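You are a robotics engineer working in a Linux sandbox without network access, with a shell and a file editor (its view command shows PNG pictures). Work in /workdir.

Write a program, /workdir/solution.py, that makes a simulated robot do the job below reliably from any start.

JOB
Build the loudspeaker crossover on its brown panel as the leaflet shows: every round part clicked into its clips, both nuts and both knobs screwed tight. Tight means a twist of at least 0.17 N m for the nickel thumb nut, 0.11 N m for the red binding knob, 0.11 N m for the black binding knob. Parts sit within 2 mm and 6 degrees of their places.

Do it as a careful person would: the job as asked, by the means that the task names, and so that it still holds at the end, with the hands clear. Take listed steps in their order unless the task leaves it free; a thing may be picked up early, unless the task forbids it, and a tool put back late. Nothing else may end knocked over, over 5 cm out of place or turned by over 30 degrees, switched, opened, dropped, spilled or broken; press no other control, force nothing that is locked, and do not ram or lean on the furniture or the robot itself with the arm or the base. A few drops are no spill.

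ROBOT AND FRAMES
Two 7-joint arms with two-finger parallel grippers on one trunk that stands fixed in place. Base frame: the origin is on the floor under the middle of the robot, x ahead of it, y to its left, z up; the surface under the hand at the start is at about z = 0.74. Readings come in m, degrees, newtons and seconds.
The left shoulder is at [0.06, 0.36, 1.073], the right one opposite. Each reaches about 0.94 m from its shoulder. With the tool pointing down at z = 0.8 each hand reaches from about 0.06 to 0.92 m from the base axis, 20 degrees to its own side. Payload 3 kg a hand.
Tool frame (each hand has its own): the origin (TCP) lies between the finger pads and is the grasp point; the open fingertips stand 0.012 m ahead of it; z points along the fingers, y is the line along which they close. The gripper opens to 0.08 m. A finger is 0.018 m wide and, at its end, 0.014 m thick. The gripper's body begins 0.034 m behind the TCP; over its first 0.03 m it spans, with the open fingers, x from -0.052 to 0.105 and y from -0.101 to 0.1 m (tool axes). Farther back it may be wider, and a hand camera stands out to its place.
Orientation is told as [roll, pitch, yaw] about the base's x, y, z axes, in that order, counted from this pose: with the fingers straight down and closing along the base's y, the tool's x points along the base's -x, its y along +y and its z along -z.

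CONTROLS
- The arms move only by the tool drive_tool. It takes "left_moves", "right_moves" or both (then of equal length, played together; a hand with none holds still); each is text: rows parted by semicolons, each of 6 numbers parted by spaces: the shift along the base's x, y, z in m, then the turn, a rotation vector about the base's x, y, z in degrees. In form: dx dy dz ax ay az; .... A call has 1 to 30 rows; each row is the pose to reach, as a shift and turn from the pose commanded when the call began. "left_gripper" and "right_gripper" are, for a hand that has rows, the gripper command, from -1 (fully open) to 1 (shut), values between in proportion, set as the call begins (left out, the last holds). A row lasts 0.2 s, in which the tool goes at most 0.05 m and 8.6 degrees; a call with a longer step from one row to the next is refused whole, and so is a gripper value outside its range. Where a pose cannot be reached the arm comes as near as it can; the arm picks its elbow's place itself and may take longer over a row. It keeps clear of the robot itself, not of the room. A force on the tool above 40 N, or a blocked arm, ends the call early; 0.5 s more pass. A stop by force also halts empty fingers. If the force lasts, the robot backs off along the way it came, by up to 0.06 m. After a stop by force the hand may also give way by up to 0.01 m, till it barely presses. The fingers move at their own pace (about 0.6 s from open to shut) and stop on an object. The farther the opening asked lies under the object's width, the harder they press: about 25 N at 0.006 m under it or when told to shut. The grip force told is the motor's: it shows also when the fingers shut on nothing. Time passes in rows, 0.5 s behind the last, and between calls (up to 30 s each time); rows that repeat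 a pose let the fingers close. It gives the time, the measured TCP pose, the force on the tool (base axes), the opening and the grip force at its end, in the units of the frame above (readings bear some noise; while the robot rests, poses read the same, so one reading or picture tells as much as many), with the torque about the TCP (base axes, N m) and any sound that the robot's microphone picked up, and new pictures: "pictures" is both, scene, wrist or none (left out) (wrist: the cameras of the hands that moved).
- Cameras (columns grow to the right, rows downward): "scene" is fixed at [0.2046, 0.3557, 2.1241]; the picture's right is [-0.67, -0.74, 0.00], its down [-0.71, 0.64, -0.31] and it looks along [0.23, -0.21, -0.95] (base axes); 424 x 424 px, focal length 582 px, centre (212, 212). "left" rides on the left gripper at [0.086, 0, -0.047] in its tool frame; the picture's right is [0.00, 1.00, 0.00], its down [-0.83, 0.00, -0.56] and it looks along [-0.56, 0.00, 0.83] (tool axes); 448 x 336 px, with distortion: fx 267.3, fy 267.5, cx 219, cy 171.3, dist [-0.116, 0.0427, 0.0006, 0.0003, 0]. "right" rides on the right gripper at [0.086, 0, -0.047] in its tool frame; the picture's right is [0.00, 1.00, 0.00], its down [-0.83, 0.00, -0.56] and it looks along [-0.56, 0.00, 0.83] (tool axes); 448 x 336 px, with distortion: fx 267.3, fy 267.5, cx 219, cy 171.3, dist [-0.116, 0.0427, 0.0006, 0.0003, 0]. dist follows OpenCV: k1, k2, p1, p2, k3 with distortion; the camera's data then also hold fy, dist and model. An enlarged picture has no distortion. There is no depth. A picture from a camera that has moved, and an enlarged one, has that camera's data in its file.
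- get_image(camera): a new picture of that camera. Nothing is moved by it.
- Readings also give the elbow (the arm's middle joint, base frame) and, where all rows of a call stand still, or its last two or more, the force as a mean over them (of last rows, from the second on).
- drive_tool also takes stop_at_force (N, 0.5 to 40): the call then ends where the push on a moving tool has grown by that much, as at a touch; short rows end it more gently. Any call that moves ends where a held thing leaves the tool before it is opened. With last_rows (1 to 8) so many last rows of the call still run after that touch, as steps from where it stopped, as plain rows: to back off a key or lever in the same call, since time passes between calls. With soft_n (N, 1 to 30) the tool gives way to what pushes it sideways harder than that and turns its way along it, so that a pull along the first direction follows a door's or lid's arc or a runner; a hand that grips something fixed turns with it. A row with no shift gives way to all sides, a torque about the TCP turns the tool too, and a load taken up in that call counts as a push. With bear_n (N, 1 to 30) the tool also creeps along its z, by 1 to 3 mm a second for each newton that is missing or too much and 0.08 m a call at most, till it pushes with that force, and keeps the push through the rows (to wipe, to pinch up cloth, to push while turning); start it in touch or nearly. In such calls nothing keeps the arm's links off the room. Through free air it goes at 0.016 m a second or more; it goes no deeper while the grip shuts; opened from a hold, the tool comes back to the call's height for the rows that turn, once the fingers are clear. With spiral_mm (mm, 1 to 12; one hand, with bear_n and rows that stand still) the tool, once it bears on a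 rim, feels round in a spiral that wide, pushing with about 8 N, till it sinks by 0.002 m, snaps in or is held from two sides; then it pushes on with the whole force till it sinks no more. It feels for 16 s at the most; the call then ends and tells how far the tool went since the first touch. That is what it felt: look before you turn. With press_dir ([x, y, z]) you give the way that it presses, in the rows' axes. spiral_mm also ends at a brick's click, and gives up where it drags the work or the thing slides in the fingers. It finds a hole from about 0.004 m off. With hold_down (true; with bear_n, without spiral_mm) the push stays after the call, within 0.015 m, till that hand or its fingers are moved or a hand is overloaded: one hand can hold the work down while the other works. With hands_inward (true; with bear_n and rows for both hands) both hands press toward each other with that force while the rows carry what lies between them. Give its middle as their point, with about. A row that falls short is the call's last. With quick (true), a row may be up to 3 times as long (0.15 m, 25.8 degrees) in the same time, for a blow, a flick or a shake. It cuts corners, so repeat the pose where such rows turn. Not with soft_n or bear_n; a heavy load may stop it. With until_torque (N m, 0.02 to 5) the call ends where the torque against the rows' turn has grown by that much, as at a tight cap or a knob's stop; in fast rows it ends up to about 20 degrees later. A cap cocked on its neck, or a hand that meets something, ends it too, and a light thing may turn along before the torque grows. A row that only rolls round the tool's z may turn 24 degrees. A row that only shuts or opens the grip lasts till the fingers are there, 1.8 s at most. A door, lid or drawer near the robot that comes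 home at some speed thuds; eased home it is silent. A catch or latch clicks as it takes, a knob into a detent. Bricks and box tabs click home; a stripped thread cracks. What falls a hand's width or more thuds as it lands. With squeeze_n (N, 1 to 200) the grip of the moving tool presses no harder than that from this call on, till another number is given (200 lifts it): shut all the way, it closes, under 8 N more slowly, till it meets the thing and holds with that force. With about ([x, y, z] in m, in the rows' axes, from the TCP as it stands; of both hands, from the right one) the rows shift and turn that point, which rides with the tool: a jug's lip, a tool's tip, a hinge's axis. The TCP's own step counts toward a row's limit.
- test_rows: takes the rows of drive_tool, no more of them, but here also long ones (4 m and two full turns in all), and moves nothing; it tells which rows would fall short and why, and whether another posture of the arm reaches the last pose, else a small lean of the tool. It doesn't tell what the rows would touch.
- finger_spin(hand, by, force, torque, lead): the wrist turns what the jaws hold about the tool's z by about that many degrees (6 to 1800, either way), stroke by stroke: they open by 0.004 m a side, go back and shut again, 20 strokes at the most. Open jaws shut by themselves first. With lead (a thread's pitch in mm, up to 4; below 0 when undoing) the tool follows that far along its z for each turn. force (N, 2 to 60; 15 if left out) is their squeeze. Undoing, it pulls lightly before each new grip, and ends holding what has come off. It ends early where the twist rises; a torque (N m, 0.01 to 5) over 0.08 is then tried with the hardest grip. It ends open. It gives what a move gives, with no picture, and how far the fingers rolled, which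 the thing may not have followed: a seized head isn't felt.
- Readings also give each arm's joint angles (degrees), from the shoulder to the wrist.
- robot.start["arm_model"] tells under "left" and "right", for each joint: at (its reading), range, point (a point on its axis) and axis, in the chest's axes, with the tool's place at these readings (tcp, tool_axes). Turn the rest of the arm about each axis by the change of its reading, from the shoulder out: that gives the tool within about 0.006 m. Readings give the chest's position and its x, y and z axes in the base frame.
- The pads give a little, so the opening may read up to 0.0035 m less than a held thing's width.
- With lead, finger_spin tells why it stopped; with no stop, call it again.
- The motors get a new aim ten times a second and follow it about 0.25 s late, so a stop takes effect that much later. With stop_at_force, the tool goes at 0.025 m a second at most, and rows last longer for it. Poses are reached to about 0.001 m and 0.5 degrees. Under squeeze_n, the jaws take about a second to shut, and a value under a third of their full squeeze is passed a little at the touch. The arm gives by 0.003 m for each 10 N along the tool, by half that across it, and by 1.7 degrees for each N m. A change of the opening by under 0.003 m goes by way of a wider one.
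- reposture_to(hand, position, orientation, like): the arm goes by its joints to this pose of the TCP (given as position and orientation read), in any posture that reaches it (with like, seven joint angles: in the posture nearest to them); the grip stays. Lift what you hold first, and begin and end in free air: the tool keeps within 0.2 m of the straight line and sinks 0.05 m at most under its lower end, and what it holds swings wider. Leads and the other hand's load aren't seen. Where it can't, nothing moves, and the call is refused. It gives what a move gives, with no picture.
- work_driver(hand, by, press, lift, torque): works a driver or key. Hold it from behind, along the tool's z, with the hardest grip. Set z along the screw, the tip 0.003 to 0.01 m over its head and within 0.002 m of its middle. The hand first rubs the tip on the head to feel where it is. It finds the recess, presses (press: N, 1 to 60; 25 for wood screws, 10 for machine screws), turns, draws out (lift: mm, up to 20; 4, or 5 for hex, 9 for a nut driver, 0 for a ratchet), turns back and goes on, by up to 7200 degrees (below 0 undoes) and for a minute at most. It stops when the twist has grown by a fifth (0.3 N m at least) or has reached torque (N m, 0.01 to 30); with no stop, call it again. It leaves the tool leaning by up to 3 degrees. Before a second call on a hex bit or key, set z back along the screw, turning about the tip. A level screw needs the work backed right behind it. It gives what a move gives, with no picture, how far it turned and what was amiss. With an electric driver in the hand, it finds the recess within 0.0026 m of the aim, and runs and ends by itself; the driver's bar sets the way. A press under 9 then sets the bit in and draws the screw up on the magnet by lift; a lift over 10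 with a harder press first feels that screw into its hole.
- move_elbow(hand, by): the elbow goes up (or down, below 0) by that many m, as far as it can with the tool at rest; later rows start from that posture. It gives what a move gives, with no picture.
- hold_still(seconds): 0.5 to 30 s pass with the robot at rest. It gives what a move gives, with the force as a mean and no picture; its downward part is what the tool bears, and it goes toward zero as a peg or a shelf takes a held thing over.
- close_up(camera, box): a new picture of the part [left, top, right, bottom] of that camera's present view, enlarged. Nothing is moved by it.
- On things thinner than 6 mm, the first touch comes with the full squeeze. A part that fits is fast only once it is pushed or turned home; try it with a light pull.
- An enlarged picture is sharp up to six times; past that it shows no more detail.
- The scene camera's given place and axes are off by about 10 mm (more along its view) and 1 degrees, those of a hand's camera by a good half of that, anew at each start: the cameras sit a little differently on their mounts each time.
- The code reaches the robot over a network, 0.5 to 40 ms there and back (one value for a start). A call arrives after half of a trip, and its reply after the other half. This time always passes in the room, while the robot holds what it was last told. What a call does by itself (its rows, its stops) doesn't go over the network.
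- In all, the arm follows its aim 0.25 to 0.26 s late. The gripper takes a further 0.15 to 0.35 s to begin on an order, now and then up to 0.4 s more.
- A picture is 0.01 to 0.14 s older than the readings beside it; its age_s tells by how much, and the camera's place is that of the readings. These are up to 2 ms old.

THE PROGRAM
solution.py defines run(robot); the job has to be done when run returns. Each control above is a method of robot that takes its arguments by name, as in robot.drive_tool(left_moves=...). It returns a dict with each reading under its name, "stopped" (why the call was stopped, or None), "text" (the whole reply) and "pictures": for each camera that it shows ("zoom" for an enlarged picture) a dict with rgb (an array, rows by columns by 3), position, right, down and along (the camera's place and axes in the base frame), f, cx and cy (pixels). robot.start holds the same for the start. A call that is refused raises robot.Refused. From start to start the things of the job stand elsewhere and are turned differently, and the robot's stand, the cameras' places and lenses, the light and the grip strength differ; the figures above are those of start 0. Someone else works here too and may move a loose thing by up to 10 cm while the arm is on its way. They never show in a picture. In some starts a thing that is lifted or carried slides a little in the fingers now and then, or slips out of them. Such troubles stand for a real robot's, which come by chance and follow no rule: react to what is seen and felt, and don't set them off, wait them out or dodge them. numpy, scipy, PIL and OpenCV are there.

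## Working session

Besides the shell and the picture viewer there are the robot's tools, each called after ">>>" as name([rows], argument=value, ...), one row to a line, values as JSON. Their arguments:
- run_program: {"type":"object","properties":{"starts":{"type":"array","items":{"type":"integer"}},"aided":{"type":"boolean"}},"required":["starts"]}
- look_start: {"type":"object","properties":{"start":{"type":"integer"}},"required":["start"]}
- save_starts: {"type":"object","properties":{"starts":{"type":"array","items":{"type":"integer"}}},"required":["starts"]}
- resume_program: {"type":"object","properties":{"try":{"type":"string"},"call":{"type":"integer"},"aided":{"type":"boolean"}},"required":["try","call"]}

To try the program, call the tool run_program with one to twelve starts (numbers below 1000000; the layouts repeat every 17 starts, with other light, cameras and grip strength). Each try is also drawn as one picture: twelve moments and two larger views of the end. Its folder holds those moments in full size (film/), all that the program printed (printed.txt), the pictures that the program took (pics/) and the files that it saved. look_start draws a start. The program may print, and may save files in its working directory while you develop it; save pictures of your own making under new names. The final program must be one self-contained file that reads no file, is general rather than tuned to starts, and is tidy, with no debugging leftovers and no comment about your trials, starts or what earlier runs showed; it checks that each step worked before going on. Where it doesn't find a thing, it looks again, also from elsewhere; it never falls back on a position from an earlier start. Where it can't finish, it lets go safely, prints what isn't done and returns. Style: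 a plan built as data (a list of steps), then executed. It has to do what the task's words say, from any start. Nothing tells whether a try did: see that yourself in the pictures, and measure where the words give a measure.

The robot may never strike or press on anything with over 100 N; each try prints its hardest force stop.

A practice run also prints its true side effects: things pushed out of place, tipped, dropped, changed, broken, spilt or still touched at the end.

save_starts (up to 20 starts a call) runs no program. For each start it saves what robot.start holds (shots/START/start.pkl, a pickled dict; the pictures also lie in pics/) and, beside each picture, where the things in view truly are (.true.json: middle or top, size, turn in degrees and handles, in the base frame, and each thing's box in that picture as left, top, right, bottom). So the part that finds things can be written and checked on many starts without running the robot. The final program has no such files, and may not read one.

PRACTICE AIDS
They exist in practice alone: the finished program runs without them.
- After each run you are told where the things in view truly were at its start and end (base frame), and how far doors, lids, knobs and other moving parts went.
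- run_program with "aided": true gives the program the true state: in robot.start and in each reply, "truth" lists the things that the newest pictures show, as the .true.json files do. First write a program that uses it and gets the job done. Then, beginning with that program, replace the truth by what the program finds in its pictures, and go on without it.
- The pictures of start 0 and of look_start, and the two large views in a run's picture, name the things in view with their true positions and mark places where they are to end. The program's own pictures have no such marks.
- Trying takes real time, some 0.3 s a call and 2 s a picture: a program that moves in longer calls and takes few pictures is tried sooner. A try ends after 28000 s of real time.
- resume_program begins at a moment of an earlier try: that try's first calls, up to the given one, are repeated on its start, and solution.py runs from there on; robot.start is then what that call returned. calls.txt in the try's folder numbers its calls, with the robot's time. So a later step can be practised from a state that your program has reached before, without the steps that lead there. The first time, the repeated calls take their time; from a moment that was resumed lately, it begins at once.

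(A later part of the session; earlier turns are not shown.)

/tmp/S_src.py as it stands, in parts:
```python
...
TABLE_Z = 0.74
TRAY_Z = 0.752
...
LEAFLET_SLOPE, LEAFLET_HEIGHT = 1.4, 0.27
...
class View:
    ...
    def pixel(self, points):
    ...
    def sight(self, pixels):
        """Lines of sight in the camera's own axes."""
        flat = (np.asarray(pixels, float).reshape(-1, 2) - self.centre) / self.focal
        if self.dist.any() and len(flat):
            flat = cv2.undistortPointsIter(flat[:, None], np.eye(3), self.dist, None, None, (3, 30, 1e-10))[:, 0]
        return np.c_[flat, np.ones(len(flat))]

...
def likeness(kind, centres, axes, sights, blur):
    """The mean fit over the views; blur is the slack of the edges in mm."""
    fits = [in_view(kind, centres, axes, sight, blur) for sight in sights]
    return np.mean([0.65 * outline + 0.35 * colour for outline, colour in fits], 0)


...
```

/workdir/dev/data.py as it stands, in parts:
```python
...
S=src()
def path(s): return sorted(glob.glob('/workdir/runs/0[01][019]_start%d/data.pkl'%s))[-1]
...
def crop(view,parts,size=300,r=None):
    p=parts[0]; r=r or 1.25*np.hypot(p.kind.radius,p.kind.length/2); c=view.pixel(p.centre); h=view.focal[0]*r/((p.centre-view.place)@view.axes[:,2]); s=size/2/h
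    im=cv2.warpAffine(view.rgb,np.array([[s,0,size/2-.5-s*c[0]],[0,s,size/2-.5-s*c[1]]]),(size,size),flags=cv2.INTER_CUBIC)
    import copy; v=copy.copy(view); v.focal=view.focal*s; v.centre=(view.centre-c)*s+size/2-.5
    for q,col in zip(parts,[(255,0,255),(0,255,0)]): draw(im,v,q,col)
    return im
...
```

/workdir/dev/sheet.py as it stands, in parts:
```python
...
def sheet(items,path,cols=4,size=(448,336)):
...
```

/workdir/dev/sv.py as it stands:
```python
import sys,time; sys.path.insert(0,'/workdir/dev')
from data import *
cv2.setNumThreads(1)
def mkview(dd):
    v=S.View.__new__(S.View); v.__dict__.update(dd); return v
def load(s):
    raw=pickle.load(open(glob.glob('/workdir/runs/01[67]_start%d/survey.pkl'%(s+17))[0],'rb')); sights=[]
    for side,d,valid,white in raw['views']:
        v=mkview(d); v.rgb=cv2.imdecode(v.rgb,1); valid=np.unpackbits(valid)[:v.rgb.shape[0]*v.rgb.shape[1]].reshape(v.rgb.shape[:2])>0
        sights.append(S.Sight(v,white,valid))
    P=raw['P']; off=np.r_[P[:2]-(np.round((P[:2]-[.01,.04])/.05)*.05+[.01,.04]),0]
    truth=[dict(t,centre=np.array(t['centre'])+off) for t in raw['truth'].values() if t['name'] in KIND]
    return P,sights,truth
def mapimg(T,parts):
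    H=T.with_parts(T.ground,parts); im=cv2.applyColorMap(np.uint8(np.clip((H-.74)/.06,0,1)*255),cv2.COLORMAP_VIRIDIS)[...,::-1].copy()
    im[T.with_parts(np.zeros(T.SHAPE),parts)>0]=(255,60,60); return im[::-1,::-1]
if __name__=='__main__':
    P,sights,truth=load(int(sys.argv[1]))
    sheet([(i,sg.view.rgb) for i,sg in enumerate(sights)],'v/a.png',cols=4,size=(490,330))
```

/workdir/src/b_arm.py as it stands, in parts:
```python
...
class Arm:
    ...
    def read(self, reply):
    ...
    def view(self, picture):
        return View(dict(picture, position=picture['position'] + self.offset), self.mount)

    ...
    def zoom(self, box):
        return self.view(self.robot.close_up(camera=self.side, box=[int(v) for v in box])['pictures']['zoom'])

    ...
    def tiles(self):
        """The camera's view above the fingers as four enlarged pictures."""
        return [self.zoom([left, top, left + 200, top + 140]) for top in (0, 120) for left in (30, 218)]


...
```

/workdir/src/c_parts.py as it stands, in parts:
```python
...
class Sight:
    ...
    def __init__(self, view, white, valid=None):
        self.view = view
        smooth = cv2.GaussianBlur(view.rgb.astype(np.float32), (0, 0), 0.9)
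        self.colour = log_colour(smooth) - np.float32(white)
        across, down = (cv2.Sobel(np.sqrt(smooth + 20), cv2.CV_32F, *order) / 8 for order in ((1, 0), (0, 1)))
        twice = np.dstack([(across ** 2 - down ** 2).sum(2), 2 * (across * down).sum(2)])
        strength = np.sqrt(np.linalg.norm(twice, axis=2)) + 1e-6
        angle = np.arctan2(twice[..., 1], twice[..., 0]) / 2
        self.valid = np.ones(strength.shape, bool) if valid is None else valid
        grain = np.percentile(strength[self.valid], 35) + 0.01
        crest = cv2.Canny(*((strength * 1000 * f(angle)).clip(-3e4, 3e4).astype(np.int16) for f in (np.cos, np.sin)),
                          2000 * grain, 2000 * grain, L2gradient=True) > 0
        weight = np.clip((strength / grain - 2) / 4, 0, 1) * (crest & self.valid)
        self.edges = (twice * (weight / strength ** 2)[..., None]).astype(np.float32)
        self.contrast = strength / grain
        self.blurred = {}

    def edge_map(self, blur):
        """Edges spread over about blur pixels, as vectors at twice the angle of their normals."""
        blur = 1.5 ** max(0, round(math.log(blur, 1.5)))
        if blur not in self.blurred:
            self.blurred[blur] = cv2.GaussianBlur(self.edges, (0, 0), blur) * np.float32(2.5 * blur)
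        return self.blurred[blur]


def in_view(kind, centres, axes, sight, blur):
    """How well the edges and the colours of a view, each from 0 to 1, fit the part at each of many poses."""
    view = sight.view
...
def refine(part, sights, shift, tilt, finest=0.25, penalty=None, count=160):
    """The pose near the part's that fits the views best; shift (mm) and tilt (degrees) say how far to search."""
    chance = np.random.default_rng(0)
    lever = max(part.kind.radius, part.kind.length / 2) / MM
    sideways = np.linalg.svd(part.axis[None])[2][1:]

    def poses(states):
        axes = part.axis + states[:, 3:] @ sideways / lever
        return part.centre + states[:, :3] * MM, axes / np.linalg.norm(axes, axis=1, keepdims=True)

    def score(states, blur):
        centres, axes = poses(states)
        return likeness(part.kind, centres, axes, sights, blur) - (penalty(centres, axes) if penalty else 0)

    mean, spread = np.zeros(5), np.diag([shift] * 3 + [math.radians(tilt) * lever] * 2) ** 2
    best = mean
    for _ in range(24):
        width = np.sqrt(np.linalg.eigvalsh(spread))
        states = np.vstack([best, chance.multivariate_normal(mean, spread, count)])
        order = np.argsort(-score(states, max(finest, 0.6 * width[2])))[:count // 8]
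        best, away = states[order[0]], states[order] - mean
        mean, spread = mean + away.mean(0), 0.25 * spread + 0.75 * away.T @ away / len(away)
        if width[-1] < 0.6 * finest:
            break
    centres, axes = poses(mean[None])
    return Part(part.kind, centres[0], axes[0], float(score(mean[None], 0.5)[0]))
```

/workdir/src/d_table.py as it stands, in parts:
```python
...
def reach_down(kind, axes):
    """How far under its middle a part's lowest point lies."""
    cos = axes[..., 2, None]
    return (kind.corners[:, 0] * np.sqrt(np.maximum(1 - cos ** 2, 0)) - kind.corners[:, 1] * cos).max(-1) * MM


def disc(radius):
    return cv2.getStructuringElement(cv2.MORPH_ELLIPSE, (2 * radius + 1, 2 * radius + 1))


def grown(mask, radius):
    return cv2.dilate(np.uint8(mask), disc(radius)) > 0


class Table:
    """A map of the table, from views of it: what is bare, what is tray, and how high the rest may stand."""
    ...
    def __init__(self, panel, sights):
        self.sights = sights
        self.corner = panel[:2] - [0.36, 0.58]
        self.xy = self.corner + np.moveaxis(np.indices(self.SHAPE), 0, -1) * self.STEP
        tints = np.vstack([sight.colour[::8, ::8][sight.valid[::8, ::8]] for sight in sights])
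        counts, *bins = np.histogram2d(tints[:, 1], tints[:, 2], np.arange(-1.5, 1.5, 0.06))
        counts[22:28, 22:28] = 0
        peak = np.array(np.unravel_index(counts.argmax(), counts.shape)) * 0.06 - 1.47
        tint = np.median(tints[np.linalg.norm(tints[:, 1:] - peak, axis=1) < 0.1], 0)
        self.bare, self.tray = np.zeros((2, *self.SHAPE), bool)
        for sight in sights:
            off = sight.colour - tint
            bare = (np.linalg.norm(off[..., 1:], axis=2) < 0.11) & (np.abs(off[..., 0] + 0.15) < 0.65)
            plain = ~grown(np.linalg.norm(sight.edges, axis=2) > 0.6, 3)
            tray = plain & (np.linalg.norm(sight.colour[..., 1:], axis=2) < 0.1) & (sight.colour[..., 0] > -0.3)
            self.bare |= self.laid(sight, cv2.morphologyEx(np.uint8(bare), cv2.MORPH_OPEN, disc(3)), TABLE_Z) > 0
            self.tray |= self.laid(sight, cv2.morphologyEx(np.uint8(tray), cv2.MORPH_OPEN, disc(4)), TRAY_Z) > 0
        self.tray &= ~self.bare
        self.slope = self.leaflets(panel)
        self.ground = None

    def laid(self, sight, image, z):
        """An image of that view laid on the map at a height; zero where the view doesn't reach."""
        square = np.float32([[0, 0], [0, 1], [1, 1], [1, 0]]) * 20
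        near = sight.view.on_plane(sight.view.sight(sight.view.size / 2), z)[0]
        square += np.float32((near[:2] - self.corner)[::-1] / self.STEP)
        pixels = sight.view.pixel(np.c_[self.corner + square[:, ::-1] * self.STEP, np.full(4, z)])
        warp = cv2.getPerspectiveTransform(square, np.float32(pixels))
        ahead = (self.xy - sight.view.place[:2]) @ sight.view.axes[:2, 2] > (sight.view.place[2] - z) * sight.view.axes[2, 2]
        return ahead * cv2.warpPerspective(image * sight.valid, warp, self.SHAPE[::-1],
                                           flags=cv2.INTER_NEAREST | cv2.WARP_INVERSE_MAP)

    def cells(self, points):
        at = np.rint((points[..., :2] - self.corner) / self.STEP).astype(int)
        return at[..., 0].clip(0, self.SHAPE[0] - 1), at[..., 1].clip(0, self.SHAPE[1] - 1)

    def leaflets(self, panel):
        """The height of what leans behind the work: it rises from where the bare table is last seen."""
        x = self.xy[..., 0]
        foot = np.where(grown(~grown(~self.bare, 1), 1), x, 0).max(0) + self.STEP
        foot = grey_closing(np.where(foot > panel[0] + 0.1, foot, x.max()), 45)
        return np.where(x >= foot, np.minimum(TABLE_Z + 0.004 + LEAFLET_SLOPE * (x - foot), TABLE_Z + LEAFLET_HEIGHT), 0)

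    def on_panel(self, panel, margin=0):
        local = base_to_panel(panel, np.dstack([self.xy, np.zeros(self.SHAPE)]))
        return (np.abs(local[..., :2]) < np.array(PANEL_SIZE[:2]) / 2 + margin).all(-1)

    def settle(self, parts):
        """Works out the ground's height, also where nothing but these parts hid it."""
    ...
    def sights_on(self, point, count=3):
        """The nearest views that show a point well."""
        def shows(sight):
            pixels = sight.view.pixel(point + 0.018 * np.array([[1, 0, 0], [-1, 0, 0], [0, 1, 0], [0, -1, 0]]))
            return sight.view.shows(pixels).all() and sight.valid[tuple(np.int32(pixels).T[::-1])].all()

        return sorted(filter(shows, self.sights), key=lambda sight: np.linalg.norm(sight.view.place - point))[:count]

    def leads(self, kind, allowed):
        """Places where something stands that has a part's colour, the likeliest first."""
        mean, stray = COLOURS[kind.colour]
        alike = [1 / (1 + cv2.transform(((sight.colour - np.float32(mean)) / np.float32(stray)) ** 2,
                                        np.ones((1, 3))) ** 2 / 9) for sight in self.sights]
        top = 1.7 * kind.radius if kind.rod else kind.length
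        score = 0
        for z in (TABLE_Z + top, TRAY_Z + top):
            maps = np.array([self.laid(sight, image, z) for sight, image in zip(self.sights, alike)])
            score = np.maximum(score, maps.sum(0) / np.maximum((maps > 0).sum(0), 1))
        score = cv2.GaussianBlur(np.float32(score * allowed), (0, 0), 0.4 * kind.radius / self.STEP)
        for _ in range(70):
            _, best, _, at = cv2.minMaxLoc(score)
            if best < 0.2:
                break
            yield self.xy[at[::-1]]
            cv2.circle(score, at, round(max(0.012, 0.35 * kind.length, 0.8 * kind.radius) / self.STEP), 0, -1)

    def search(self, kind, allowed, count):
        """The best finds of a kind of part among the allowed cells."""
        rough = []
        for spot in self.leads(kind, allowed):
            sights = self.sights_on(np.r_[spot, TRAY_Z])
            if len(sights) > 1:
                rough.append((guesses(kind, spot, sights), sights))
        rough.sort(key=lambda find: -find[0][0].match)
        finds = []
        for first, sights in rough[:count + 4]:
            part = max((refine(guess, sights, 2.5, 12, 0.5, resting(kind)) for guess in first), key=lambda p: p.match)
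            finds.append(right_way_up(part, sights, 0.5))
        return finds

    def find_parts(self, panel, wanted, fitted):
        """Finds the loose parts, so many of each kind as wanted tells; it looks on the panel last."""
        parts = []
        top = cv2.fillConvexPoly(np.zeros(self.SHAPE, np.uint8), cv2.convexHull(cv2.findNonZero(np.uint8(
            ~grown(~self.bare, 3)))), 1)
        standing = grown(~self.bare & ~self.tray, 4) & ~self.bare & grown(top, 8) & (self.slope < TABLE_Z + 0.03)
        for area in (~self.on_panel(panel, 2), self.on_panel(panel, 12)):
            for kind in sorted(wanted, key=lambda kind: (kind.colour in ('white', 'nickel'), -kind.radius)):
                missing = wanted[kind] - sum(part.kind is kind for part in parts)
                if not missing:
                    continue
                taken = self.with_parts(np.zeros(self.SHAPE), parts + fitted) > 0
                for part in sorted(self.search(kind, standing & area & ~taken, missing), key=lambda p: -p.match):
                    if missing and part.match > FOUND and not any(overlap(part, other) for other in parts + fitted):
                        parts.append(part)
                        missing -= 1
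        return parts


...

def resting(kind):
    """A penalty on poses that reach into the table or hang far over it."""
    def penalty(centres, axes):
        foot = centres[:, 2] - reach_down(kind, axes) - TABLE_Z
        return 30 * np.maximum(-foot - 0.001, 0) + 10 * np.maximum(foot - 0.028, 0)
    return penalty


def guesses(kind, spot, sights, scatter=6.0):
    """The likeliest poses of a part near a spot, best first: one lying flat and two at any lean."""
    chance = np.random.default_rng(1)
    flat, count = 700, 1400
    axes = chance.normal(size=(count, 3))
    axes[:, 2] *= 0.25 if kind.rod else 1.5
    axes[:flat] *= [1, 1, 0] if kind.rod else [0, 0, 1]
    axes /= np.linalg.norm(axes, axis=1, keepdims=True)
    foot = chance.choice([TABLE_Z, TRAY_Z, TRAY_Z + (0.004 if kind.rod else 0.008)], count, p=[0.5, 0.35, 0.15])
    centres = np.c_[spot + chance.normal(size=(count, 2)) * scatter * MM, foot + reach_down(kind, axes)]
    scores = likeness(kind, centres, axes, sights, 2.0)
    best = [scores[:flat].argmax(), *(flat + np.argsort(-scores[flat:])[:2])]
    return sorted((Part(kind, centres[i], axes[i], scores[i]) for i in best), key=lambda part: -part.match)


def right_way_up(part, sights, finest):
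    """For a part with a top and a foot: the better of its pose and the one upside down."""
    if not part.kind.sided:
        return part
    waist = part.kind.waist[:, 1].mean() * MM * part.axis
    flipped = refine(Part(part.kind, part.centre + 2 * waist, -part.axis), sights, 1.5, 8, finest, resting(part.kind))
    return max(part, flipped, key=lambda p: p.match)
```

View /workdir/v/a.png

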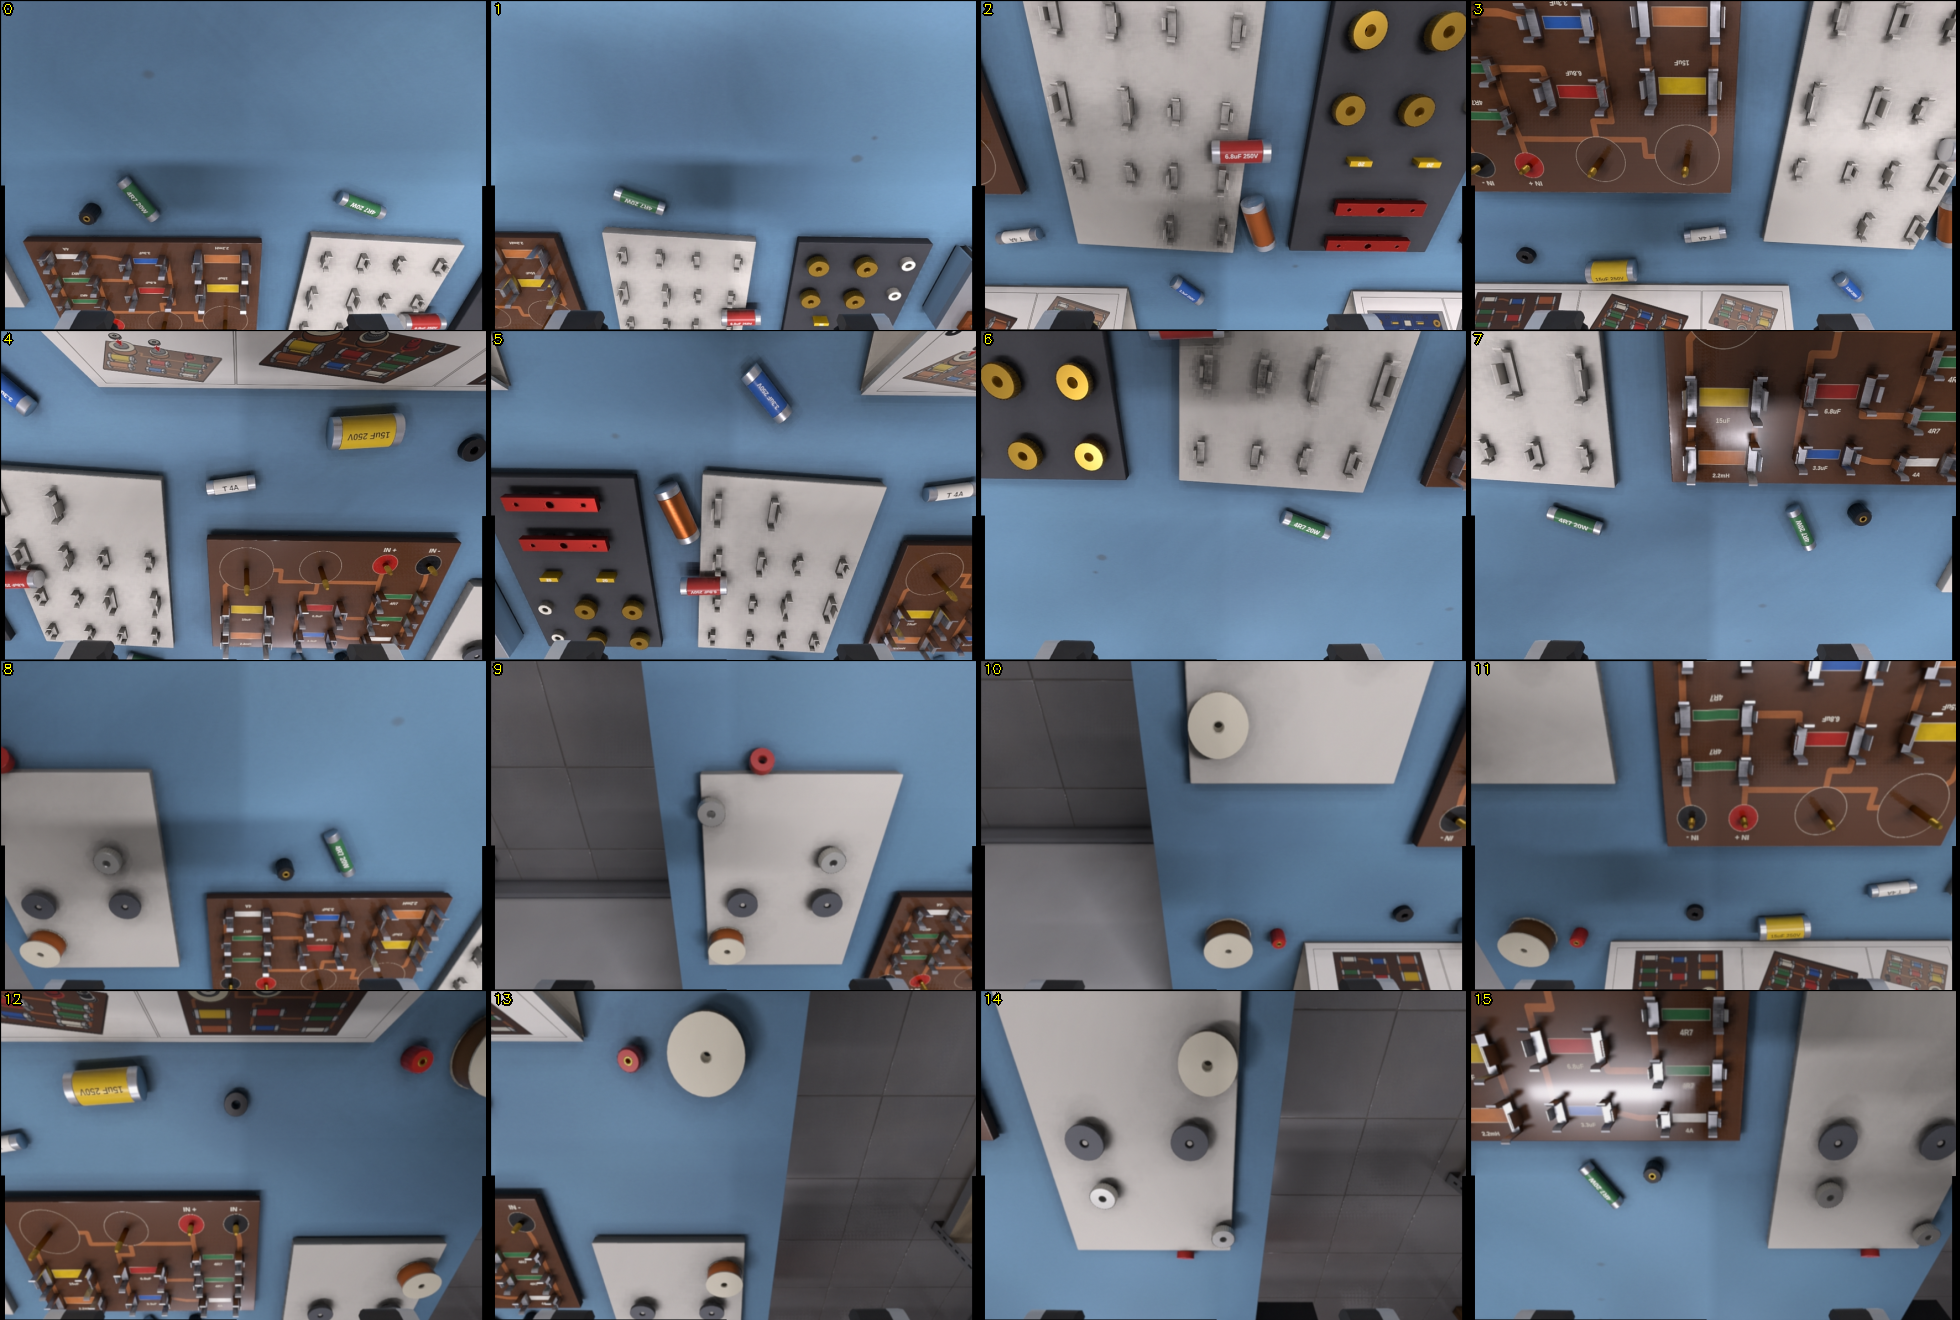

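```bash
cd /workdir && python3 - <<'E'
s=open('src/c_parts.py').read()
s=s.replace('''        self.contrast = strength / grain
        self.blurred = {}
''','''        self.blurred = {}

    def near(self, point, radius):
        """The piece of this sight that shows what lies within radius of a point."""
        half = self.view.focal[0] * radius / ((point - self.view.place) @ self.view.axes[:, 2])
        low, high = (np.int32(self.view.pixel(point) + k * half).clip(0, self.view.size) for k in (-1, 1))
        piece, window = copy.copy(self), np.s_[low[1]:high[1], low[0]:high[0]]
        piece.view = copy.copy(self.view)
        piece.view.centre, piece.view.size = self.view.centre - low, high - low
        piece.colour, piece.edges, piece.blurred = self.colour[window].copy(), self.edges[window].copy(), {}
        return piece
''')
s=s.replace("float(score(mean[None], 0.5)[0]))","float(score(mean[None], max(0.5, 1.5 * finest))[0]))")
open('src/c_parts.py','w').write(s)
s=open('src/b_arm.py').read()
s=s.replace("self.zoom([left, top, left + 200, top + 140]) for top in (0, 120)","self.zoom([left, top, left + 200, top + 132]) for top in (0, 110)")
open('src/b_arm.py','w').write(s)
s=open('src/d_table.py').read()
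s=s.replace('''        return sorted(filter(shows, self.sights), key=lambda sight: np.linalg.norm(sight.view.place - point))[:count]
''','''        best = sorted(filter(shows, self.sights), key=lambda sight: np.linalg.norm(sight.view.place - point))
        return [sight.near(point, 0.065) for sight in best[:count]]
''')
s=s.replace('''            if len(sights) > 1:
                rough.append((guesses(kind, spot, sights), sights))
        rough.sort(key=lambda find: -find[0][0].match)
        finds = []
        for first, sights in rough[:count + 4]:
            part = max((refine(guess, sights, 2.5, 12, 0.5, resting(kind)) for guess in first), key=lambda p: p.match)
            finds.append(right_way_up(part, sights, 0.5))
        return finds
''','''            if sights:
                rough.append((guesses(kind, spot, sights), sights))
                rough = sorted(rough, key=lambda find: -find[0][0].match)[:count + 4]
        finds = []
        for first, sights in rough:
            part = max((refine(guess, sights, 2.5, 12, 0.5, resting(kind)) for guess in first), key=lambda p: p.match)
            finds.append(right_way_up(part, sights, 0.5))
        return finds
''')
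s=s.replace("(self.slope < TABLE_Z + 0.03)","(self.slope < TABLE_Z + 0.02)")
open('src/d_table.py','w').write(s)
E
sed -i 's/valid=np.unpackbits(valid)\[:v.rgb.shape\[0\]\*v.rgb.shape\[1\]\].reshape(v.rgb.shape\[:2\])>0/&; valid[550:]=0/' dev/sv.py
cat > dev/sv2.py <<'E'
import sys,time; sys.path.insert(0,'/workdir/dev')
from sv import *
from multiprocessing import Pool
def one(s):
    items=[]
    P,sights,truth=load(s); t0=time.time(); T=S.Table(P,sights); t00=time.time()
    log=[]; old=T.search
    def search(kind,allowed,count):
        r=old(kind,allowed,count); log.extend(r); return r
    T.search=search
    parts=T.find_parts(P,{k:k.count for k in S.KINDS},[]); t1=time.time(); T.settle(parts); t2=time.time()
    def err(p): return min([np.linalg.norm(p.centre-t['centre'])*1000 for t in truth if t['name']==p.kind.name],default=-1)
    bad=[p for p in parts if err(p)>2.5 or p.match<.62]
    fa=sorted([p for p in log if err(p)>25 and not any(np.linalg.norm(p.centre-q.centre)<.02 for q in parts)],key=lambda p:-p.match)[:2]
    f=lambda p:'%s %.2f e%.1f'%(p.kind.name[:11],p.match,err(p))
    print(s,len(parts),'t%.0f %.0f %.0f'%(t00-t0,t1-t00,t2-t1),[k.name for k in S.KINDS if sum(p.kind is k for p in parts)<k.count],'BAD',[f(p) for p in bad],'FALSE',[f(p) for p in fa],flush=True)
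    for p in bad+[q for q in fa[:1] if q.match>.55]:
        for sg in T.sights_on(p.centre)[:2]:
            full=[g for g in sights if g.view.place is sg.view.place][0]
            items.append(('%d %s %s'%(s,f(p),np.ravel(S.in_view(p.kind,p.centre[None],p.axis[None],sg,.75)).round(1)),crop(full.view,[p],230)))
    pickle.dump([(p.kind.name,p.centre,p.axis,p.match) for p in parts],open('/tmp/parts%d.pkl'%s,'wb'))
    return items,(s,mapimg(T,parts))
if __name__=='__main__':
    with Pool(2) as p: R=p.map(one,list(map(int,sys.argv[1:])) or range(17),1)
    items=sum([r[0] for r in R],[])
    if items: sheet(items[:48],'v/a.png',cols=8,size=(230,230))
    sheet([r[1] for r in R][:12],'v/b.png',cols=3,size=(620,400))
E
export OMP_NUM_THREADS=1; time python3 dev/sv2.py 0 1 2 9 12 16
```

```text
1 16 t1 42 0 ['large air coil'] BAD ['clamp disc 0.61 e743.5', 'clamp disc 0.54 e716.1', 'nickel thum 0.56 e858.1', 'white speak 0.57 e73.5'] FALSE ['red post co 0.54 e752.9', 'white speak 0.53 e149.0']
0 16 t1 48 0 ['small air coil'] BAD ['clamp disc 0.59 e751.5', 'black bindi 0.53 e336.4', 'nickel thum 0.56 e313.4', 'white speak 0.56 e406.6', 'nickel thum 0.52 e122.2'] FALSE ['white speak 0.53 e34.8', 'white speak 0.52 e84.3']
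2 16 t1 41 0 ['small air coil'] BAD ['clamp disc 0.62 e783.9', 'clamp disc 0.51 e760.5', 'nickel thum 0.54 e178.7'] FALSE ['white speak 0.59 e331.3', 'white speak 0.58 e294.5']
9 17 t1 40 0 [] BAD ['clamp disc 0.57 e751.4', 'green power 0.60 e1.0', 'nickel thum 0.55 e564.3', 'nickel thum 0.53 e189.0', 'white speak 0.67 e366.9'] FALSE ['red post co 0.55 e480.1', 'red post co 0.55 e480.0']
12 17 t1 34 0 [] BAD ['clamp disc 0.58 e737.4', 'clamp disc 0.51 e732.7', 'black bindi 0.53 e299.1', 'green power 0.61 e0.6', 'green power 0.61 e0.8', 'nickel thum 0.54 e78.0', 'white speak 0.59 e232.3'] FALSE ['red post co 0.59 e718.2', 'white speak 0.57 e194.0']
16 16 t1 35 0 ['large air coil'] BAD ['red post co 0.59 e867.8', 'white speak 0.52 e169.7', 'black bindi 0.51 e-1.0'] FALSE ['black post  0.58 e295.8', 'clamp disc 0.57 e746.3']
real	2m9.039s
user	4m8.523s
sys	0m1.505s
```

View /workdir/v/a.png

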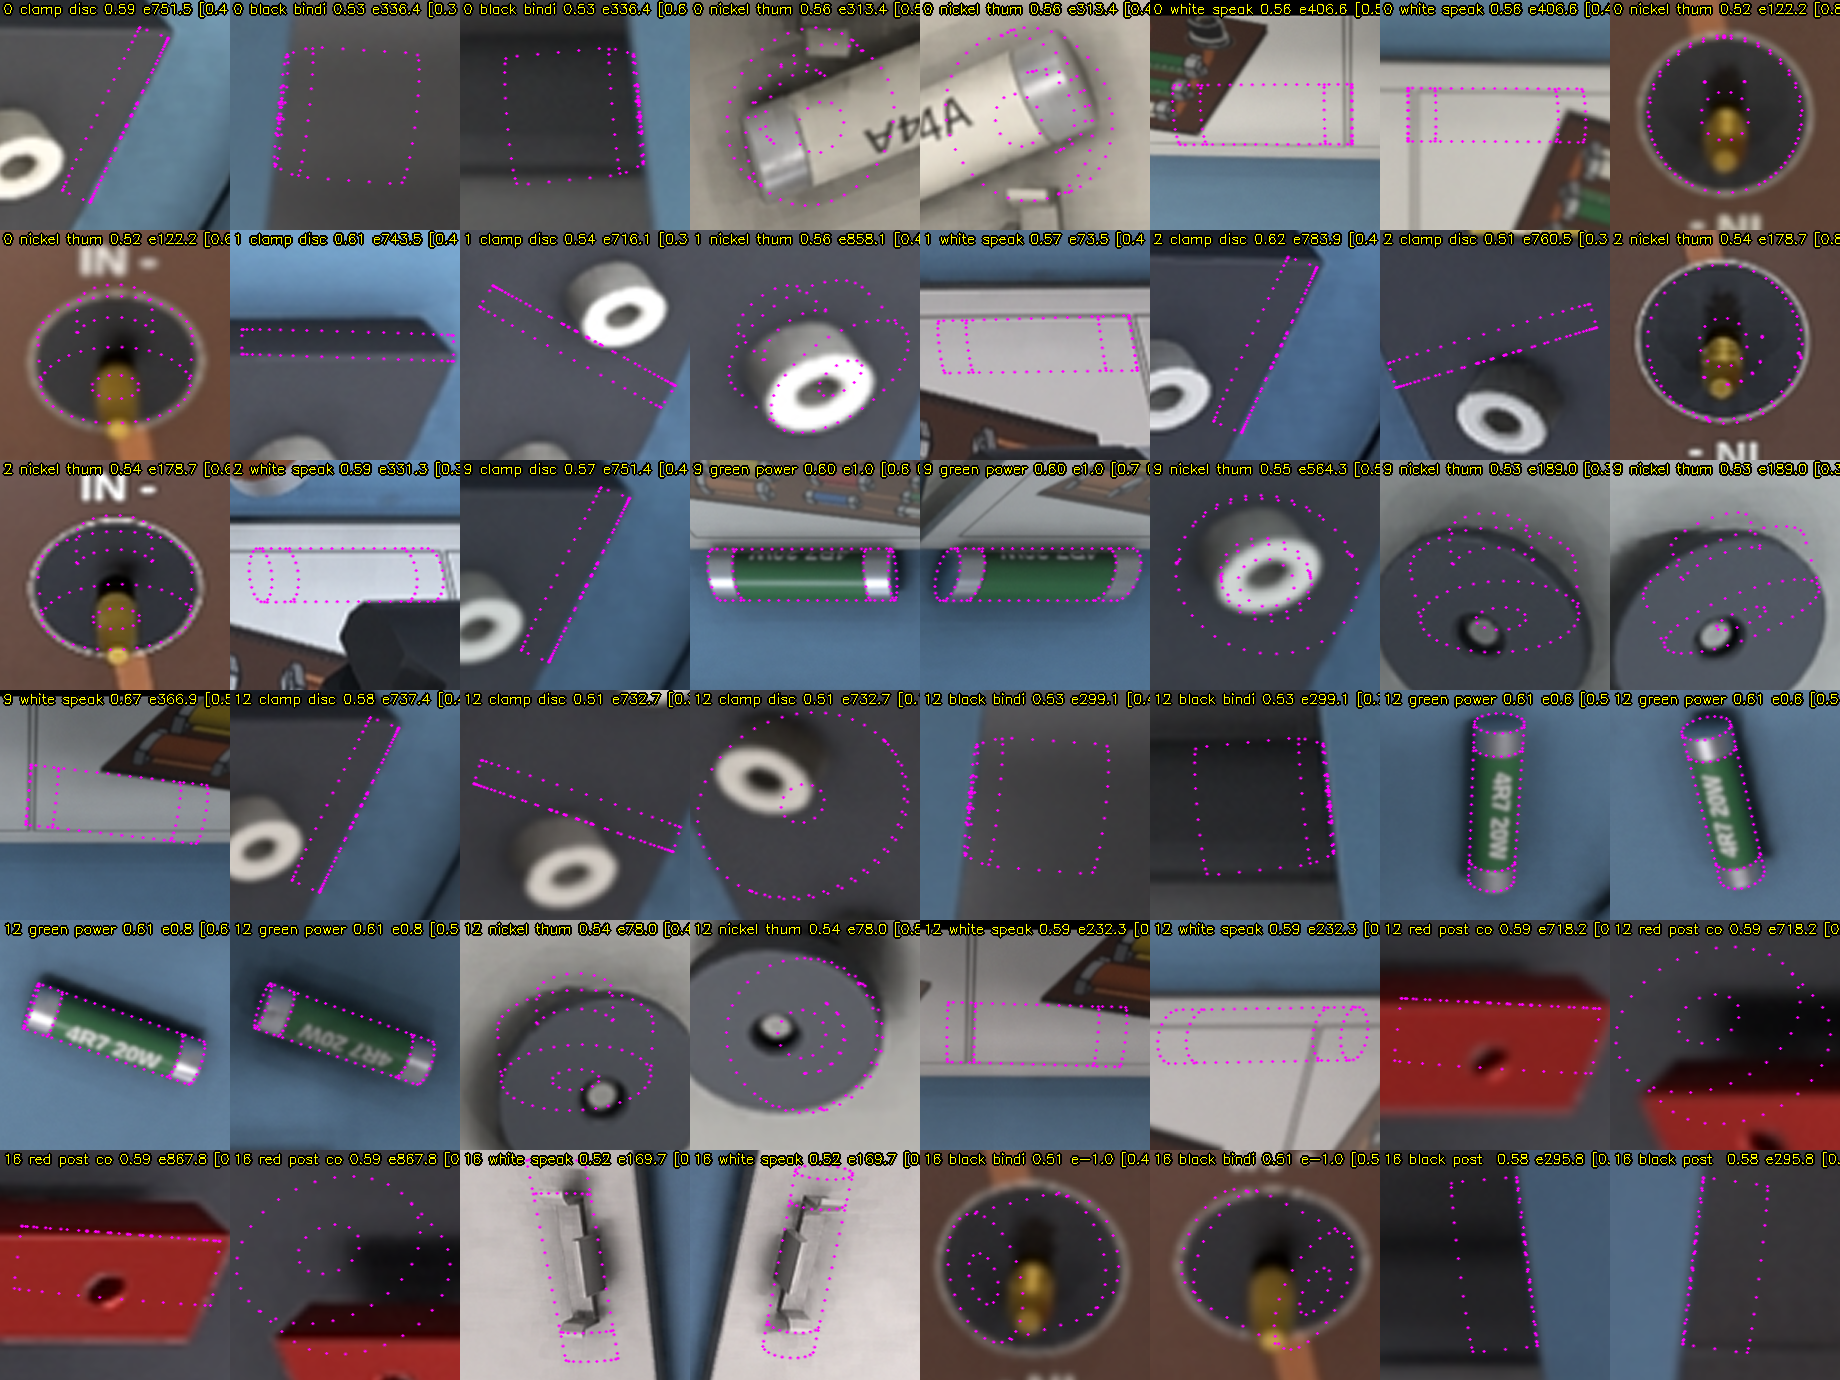

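```bash
cd /workdir && python3 - <<'E'
s=open('src/d_table.py').read()
s=s.replace('''            tray = plain & (np.linalg.norm(sight.colour[..., 1:], axis=2) < 0.1) & (sight.colour[..., 0] > -0.3)
''','''            tray = plain & (np.linalg.norm(sight.colour[..., 1:], axis=2) < 0.2) & ~bare
''')
s=s.replace('''            self.tray |= self.laid(sight, cv2.morphologyEx(np.uint8(tray), cv2.MORPH_OPEN, disc(4)), TRAY_Z) > 0
''','''            _, patches = cv2.connectedComponents(cv2.morphologyEx(np.uint8(tray), cv2.MORPH_OPEN, disc(4)))
            patches = self.laid(sight, np.uint16(patches), TRAY_Z)
            self.tray |= (patches > 0) & (np.bincount(patches.ravel())[patches] * self.STEP ** 2 > 0.0045)
''')
open('src/d_table.py','w').write(s)
E
cat > dev/sv3.py <<'E'
import sys,time; sys.path.insert(0,'/workdir/dev')
from sv import *
items=[]
for s in map(int,sys.argv[1:]):
    P,sights,truth=load(s); T=S.Table(P,sights)
    im=np.zeros((*T.SHAPE,3),np.uint8); im[T.bare]=(60,90,160); im[T.tray]=(200,200,200); im[T.slope>0]//=2; im[...,1][T.slope>0]+=60
    for t in truth: cv2.circle(im,tuple(int(v) for v in T.cells(t['centre'])[::-1]),2,(255,0,0),-1)
    items.append((s,im[::-1,::-1]))
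sheet(items,'v/b.png',cols=3,size=(620,400))
E
export OMP_NUM_THREADS=1; time python3 dev/sv3.py 0 1 2 6 9 10 12 15 16
```

```text
real	0m17.773s
user	0m16.771s
sys	0m0.493s
```

View /workdir/v/b.png

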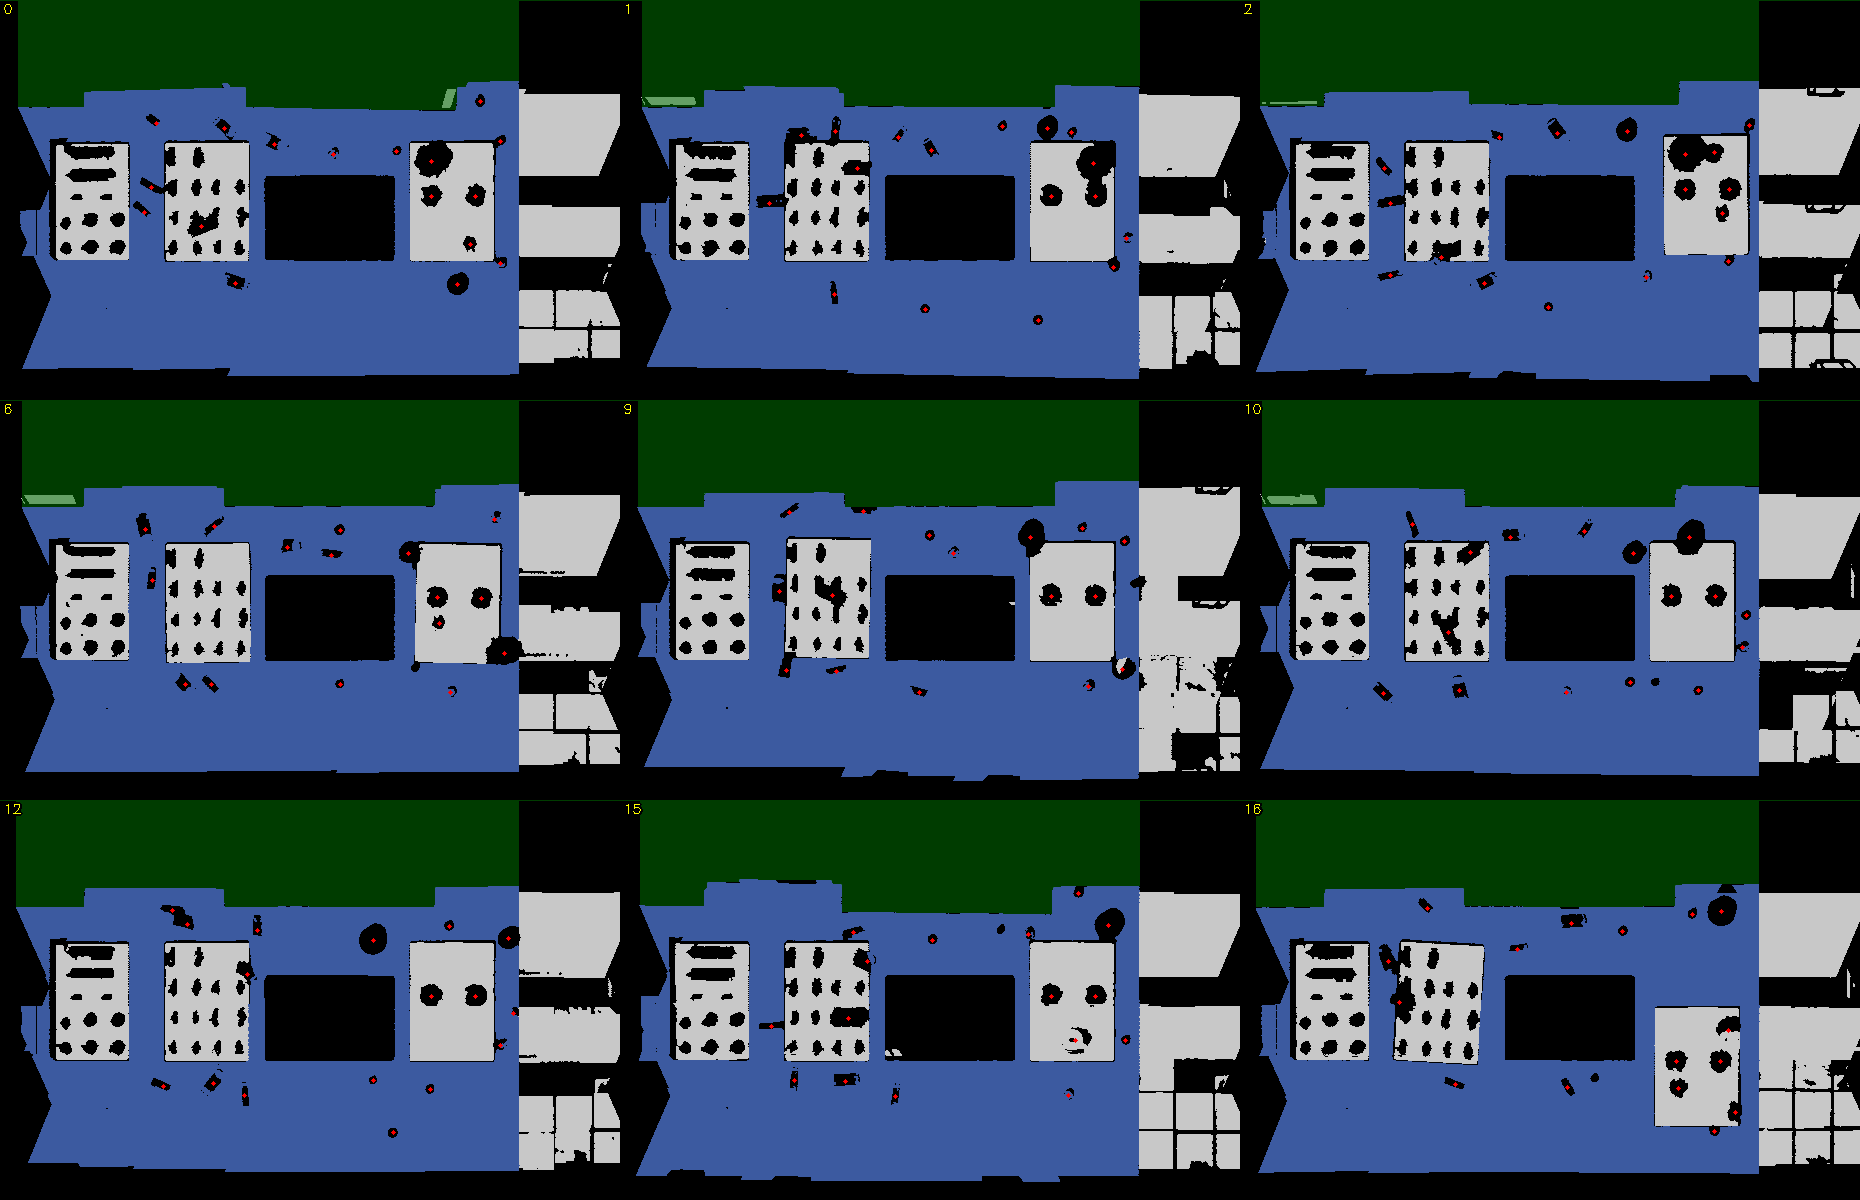

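```bash
cd /workdir && python3 - <<'E'
s=open('src/d_table.py').read()
a=s.index("        self.bare, self.tray = np.zeros((2"); b=s.index("    def laid(")
s=s[:a]+'''        self.bare, self.tray, self.seen = np.zeros((3, *self.SHAPE), bool)
        self.things = []
        for sight in sights:
            off = sight.colour - tint
            bare = (np.linalg.norm(off[..., 1:], axis=2) < 0.11) & (np.abs(off[..., 0] + 0.15) < 0.65)
            bare = cv2.morphologyEx(np.uint8(bare), cv2.MORPH_OPEN, disc(3))
            plain = ~grown(np.linalg.norm(sight.edges, axis=2) > 0.4, 3) & (bare == 0)
            plain &= np.linalg.norm(sight.colour[..., 1:], axis=2) < 0.2
            count, patches = cv2.connectedComponents(cv2.morphologyEx(np.uint8(plain), cv2.MORPH_OPEN, disc(4)))
            areas = np.bincount(self.laid(sight, np.uint16(patches), TRAY_Z).ravel(), minlength=count) * self.STEP ** 2
            tray = (patches > 0) & (areas[patches] > 0.0045)
            self.bare |= self.laid(sight, bare, TABLE_Z) > 0
            self.tray |= self.laid(sight, np.uint8(tray), TRAY_Z) > 0
            self.seen |= self.laid(sight, np.ones_like(bare), TABLE_Z) > 0
            self.things.append((bare == 0) & ~grown(tray, 4))
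        self.top = cv2.fillConvexPoly(np.zeros(self.SHAPE, np.uint8), cv2.convexHull(cv2.findNonZero(
            np.uint8(~grown(~self.bare, 3)))), 1)
        self.top = grown(self.top, 3)
        self.tray &= self.top & ~self.bare
        self.slope = self.leaflets(panel)
        self.ground = None

'''+s[b:]
a=s.index("        x = self.xy[..., 0]\n"); b=s.index("    def on_panel")
s=s[:a]+'''        x = self.xy[..., 0]
        foot = np.where(grown(~grown(~self.bare, 1), 1), x, 0).max(0) + self.STEP
        hidden = (foot > panel[0] + 0.1) & (foot < np.where(self.seen, x, 0).max(0) - 0.008)
        foot = grey_closing(np.where(hidden, foot, x.max() + 0.01), 35)
        return np.where(x >= foot, np.minimum(TABLE_Z + 0.004 + LEAFLET_SLOPE * (x - foot), TABLE_Z + LEAFLET_HEIGHT), 0)

'''+s[b:]
s=s.replace('''                                        np.ones((1, 3))) ** 2 / 9) for sight in self.sights]''','''                                        np.ones((1, 3))) ** 2 / 9) * things + np.float32(1e-6)
                 for sight, things in zip(self.sights, self.things)]''')
a=s.index("        top = cv2.fillConvexPoly(np.zeros(self.SHAPE, np.uint8), cv2.convexHull(cv2.findNonZero(np.uint8(\n"); b=s.index("        for area in")
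s=s[:a]+"        standing = self.top & (self.slope < TABLE_Z + 0.012)\n"+s[b:]
s=s.replace('''        def penalty(centres''','''XX''')
a=s.index("def resting(kind):"); b=s.index("def guesses")
s=s[:a]+s[b:]
s=s.replace('''    def search(self''','''    def resting(self, kind):
        """A penalty on poses that reach into the table or a leaflet, or hang in the air."""
        def penalty(centres, axes):
            at = self.cells(centres)
            foot = centres[:, 2] - reach_down(kind, axes) - np.maximum(self.slope[at], TABLE_Z)
            return 30 * np.maximum(-foot - 0.001, 0) + 10 * np.maximum(foot - 0.028, 0) + 0.2 * ~self.top[at]
        return penalty

    def search(self''')
s=s.replace("0.5, resting(kind)) for guess","0.5, penalty) for guess").replace("right_way_up(part, sights, 0.5))","right_way_up(part, sights, 0.5, penalty))")
s=s.replace("        rough = []\n","        rough, penalty = [], self.resting(kind)\n")
s=s.replace("guesses(kind, spot, sights), sights","guesses(kind, spot, sights, penalty), sights")
s=s.replace("def guesses(kind, spot, sights, scatter=6.0):","def guesses(kind, spot, sights, penalty, scatter=5.0):")
s=s.replace("scores = likeness(kind, centres, axes, sights, 2.0)","scores = likeness(kind, centres, axes, sights, 2.0) - penalty(centres, axes)")
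s=s.replace("def right_way_up(part, sights, finest):","def right_way_up(part, sights, finest, penalty):").replace("finest, resting(part.kind))","finest, penalty)")
open('src/d_table.py','w').write(s)
E
export OMP_NUM_THREADS=1; time python3 dev/sv2.py 0 1 2 9 12 16
```

```text
1 17 t1 38 0 [] BAD [] FALSE ['nickel thum 0.59 e860.1', 'white speak 0.59 e396.5']
0 17 t1 41 0 [] BAD [] FALSE ['white speak 0.79 e267.7', 'white speak 0.58 e324.6']
2 17 t1 41 0 [] BAD [] FALSE ['white speak 0.52 e580.5', 'white speak 0.51 e567.0']
9 17 t1 41 0 [] BAD ['green power 0.60 e1.0', 'white speak 0.75 e282.0'] FALSE ['nickel thum 0.57 e502.4', 'white speak 0.56 e411.9']
12 17 t1 42 0 [] BAD ['green power 0.61 e0.8', 'green power 0.61 e0.7', 'white speak 0.77 e355.5'] FALSE ['white speak 0.60 e198.1', 'white speak 0.55 e185.7']
16 17 t1 44 0 [] BAD ['blue film c 0.82 e5.4', 'red post co 0.56 e359.7'] FALSE ['white speak 0.56 e404.2', 'white speak 0.52 e169.7']
real	2m12.691s
user	4m14.821s
sys	0m1.576s
```

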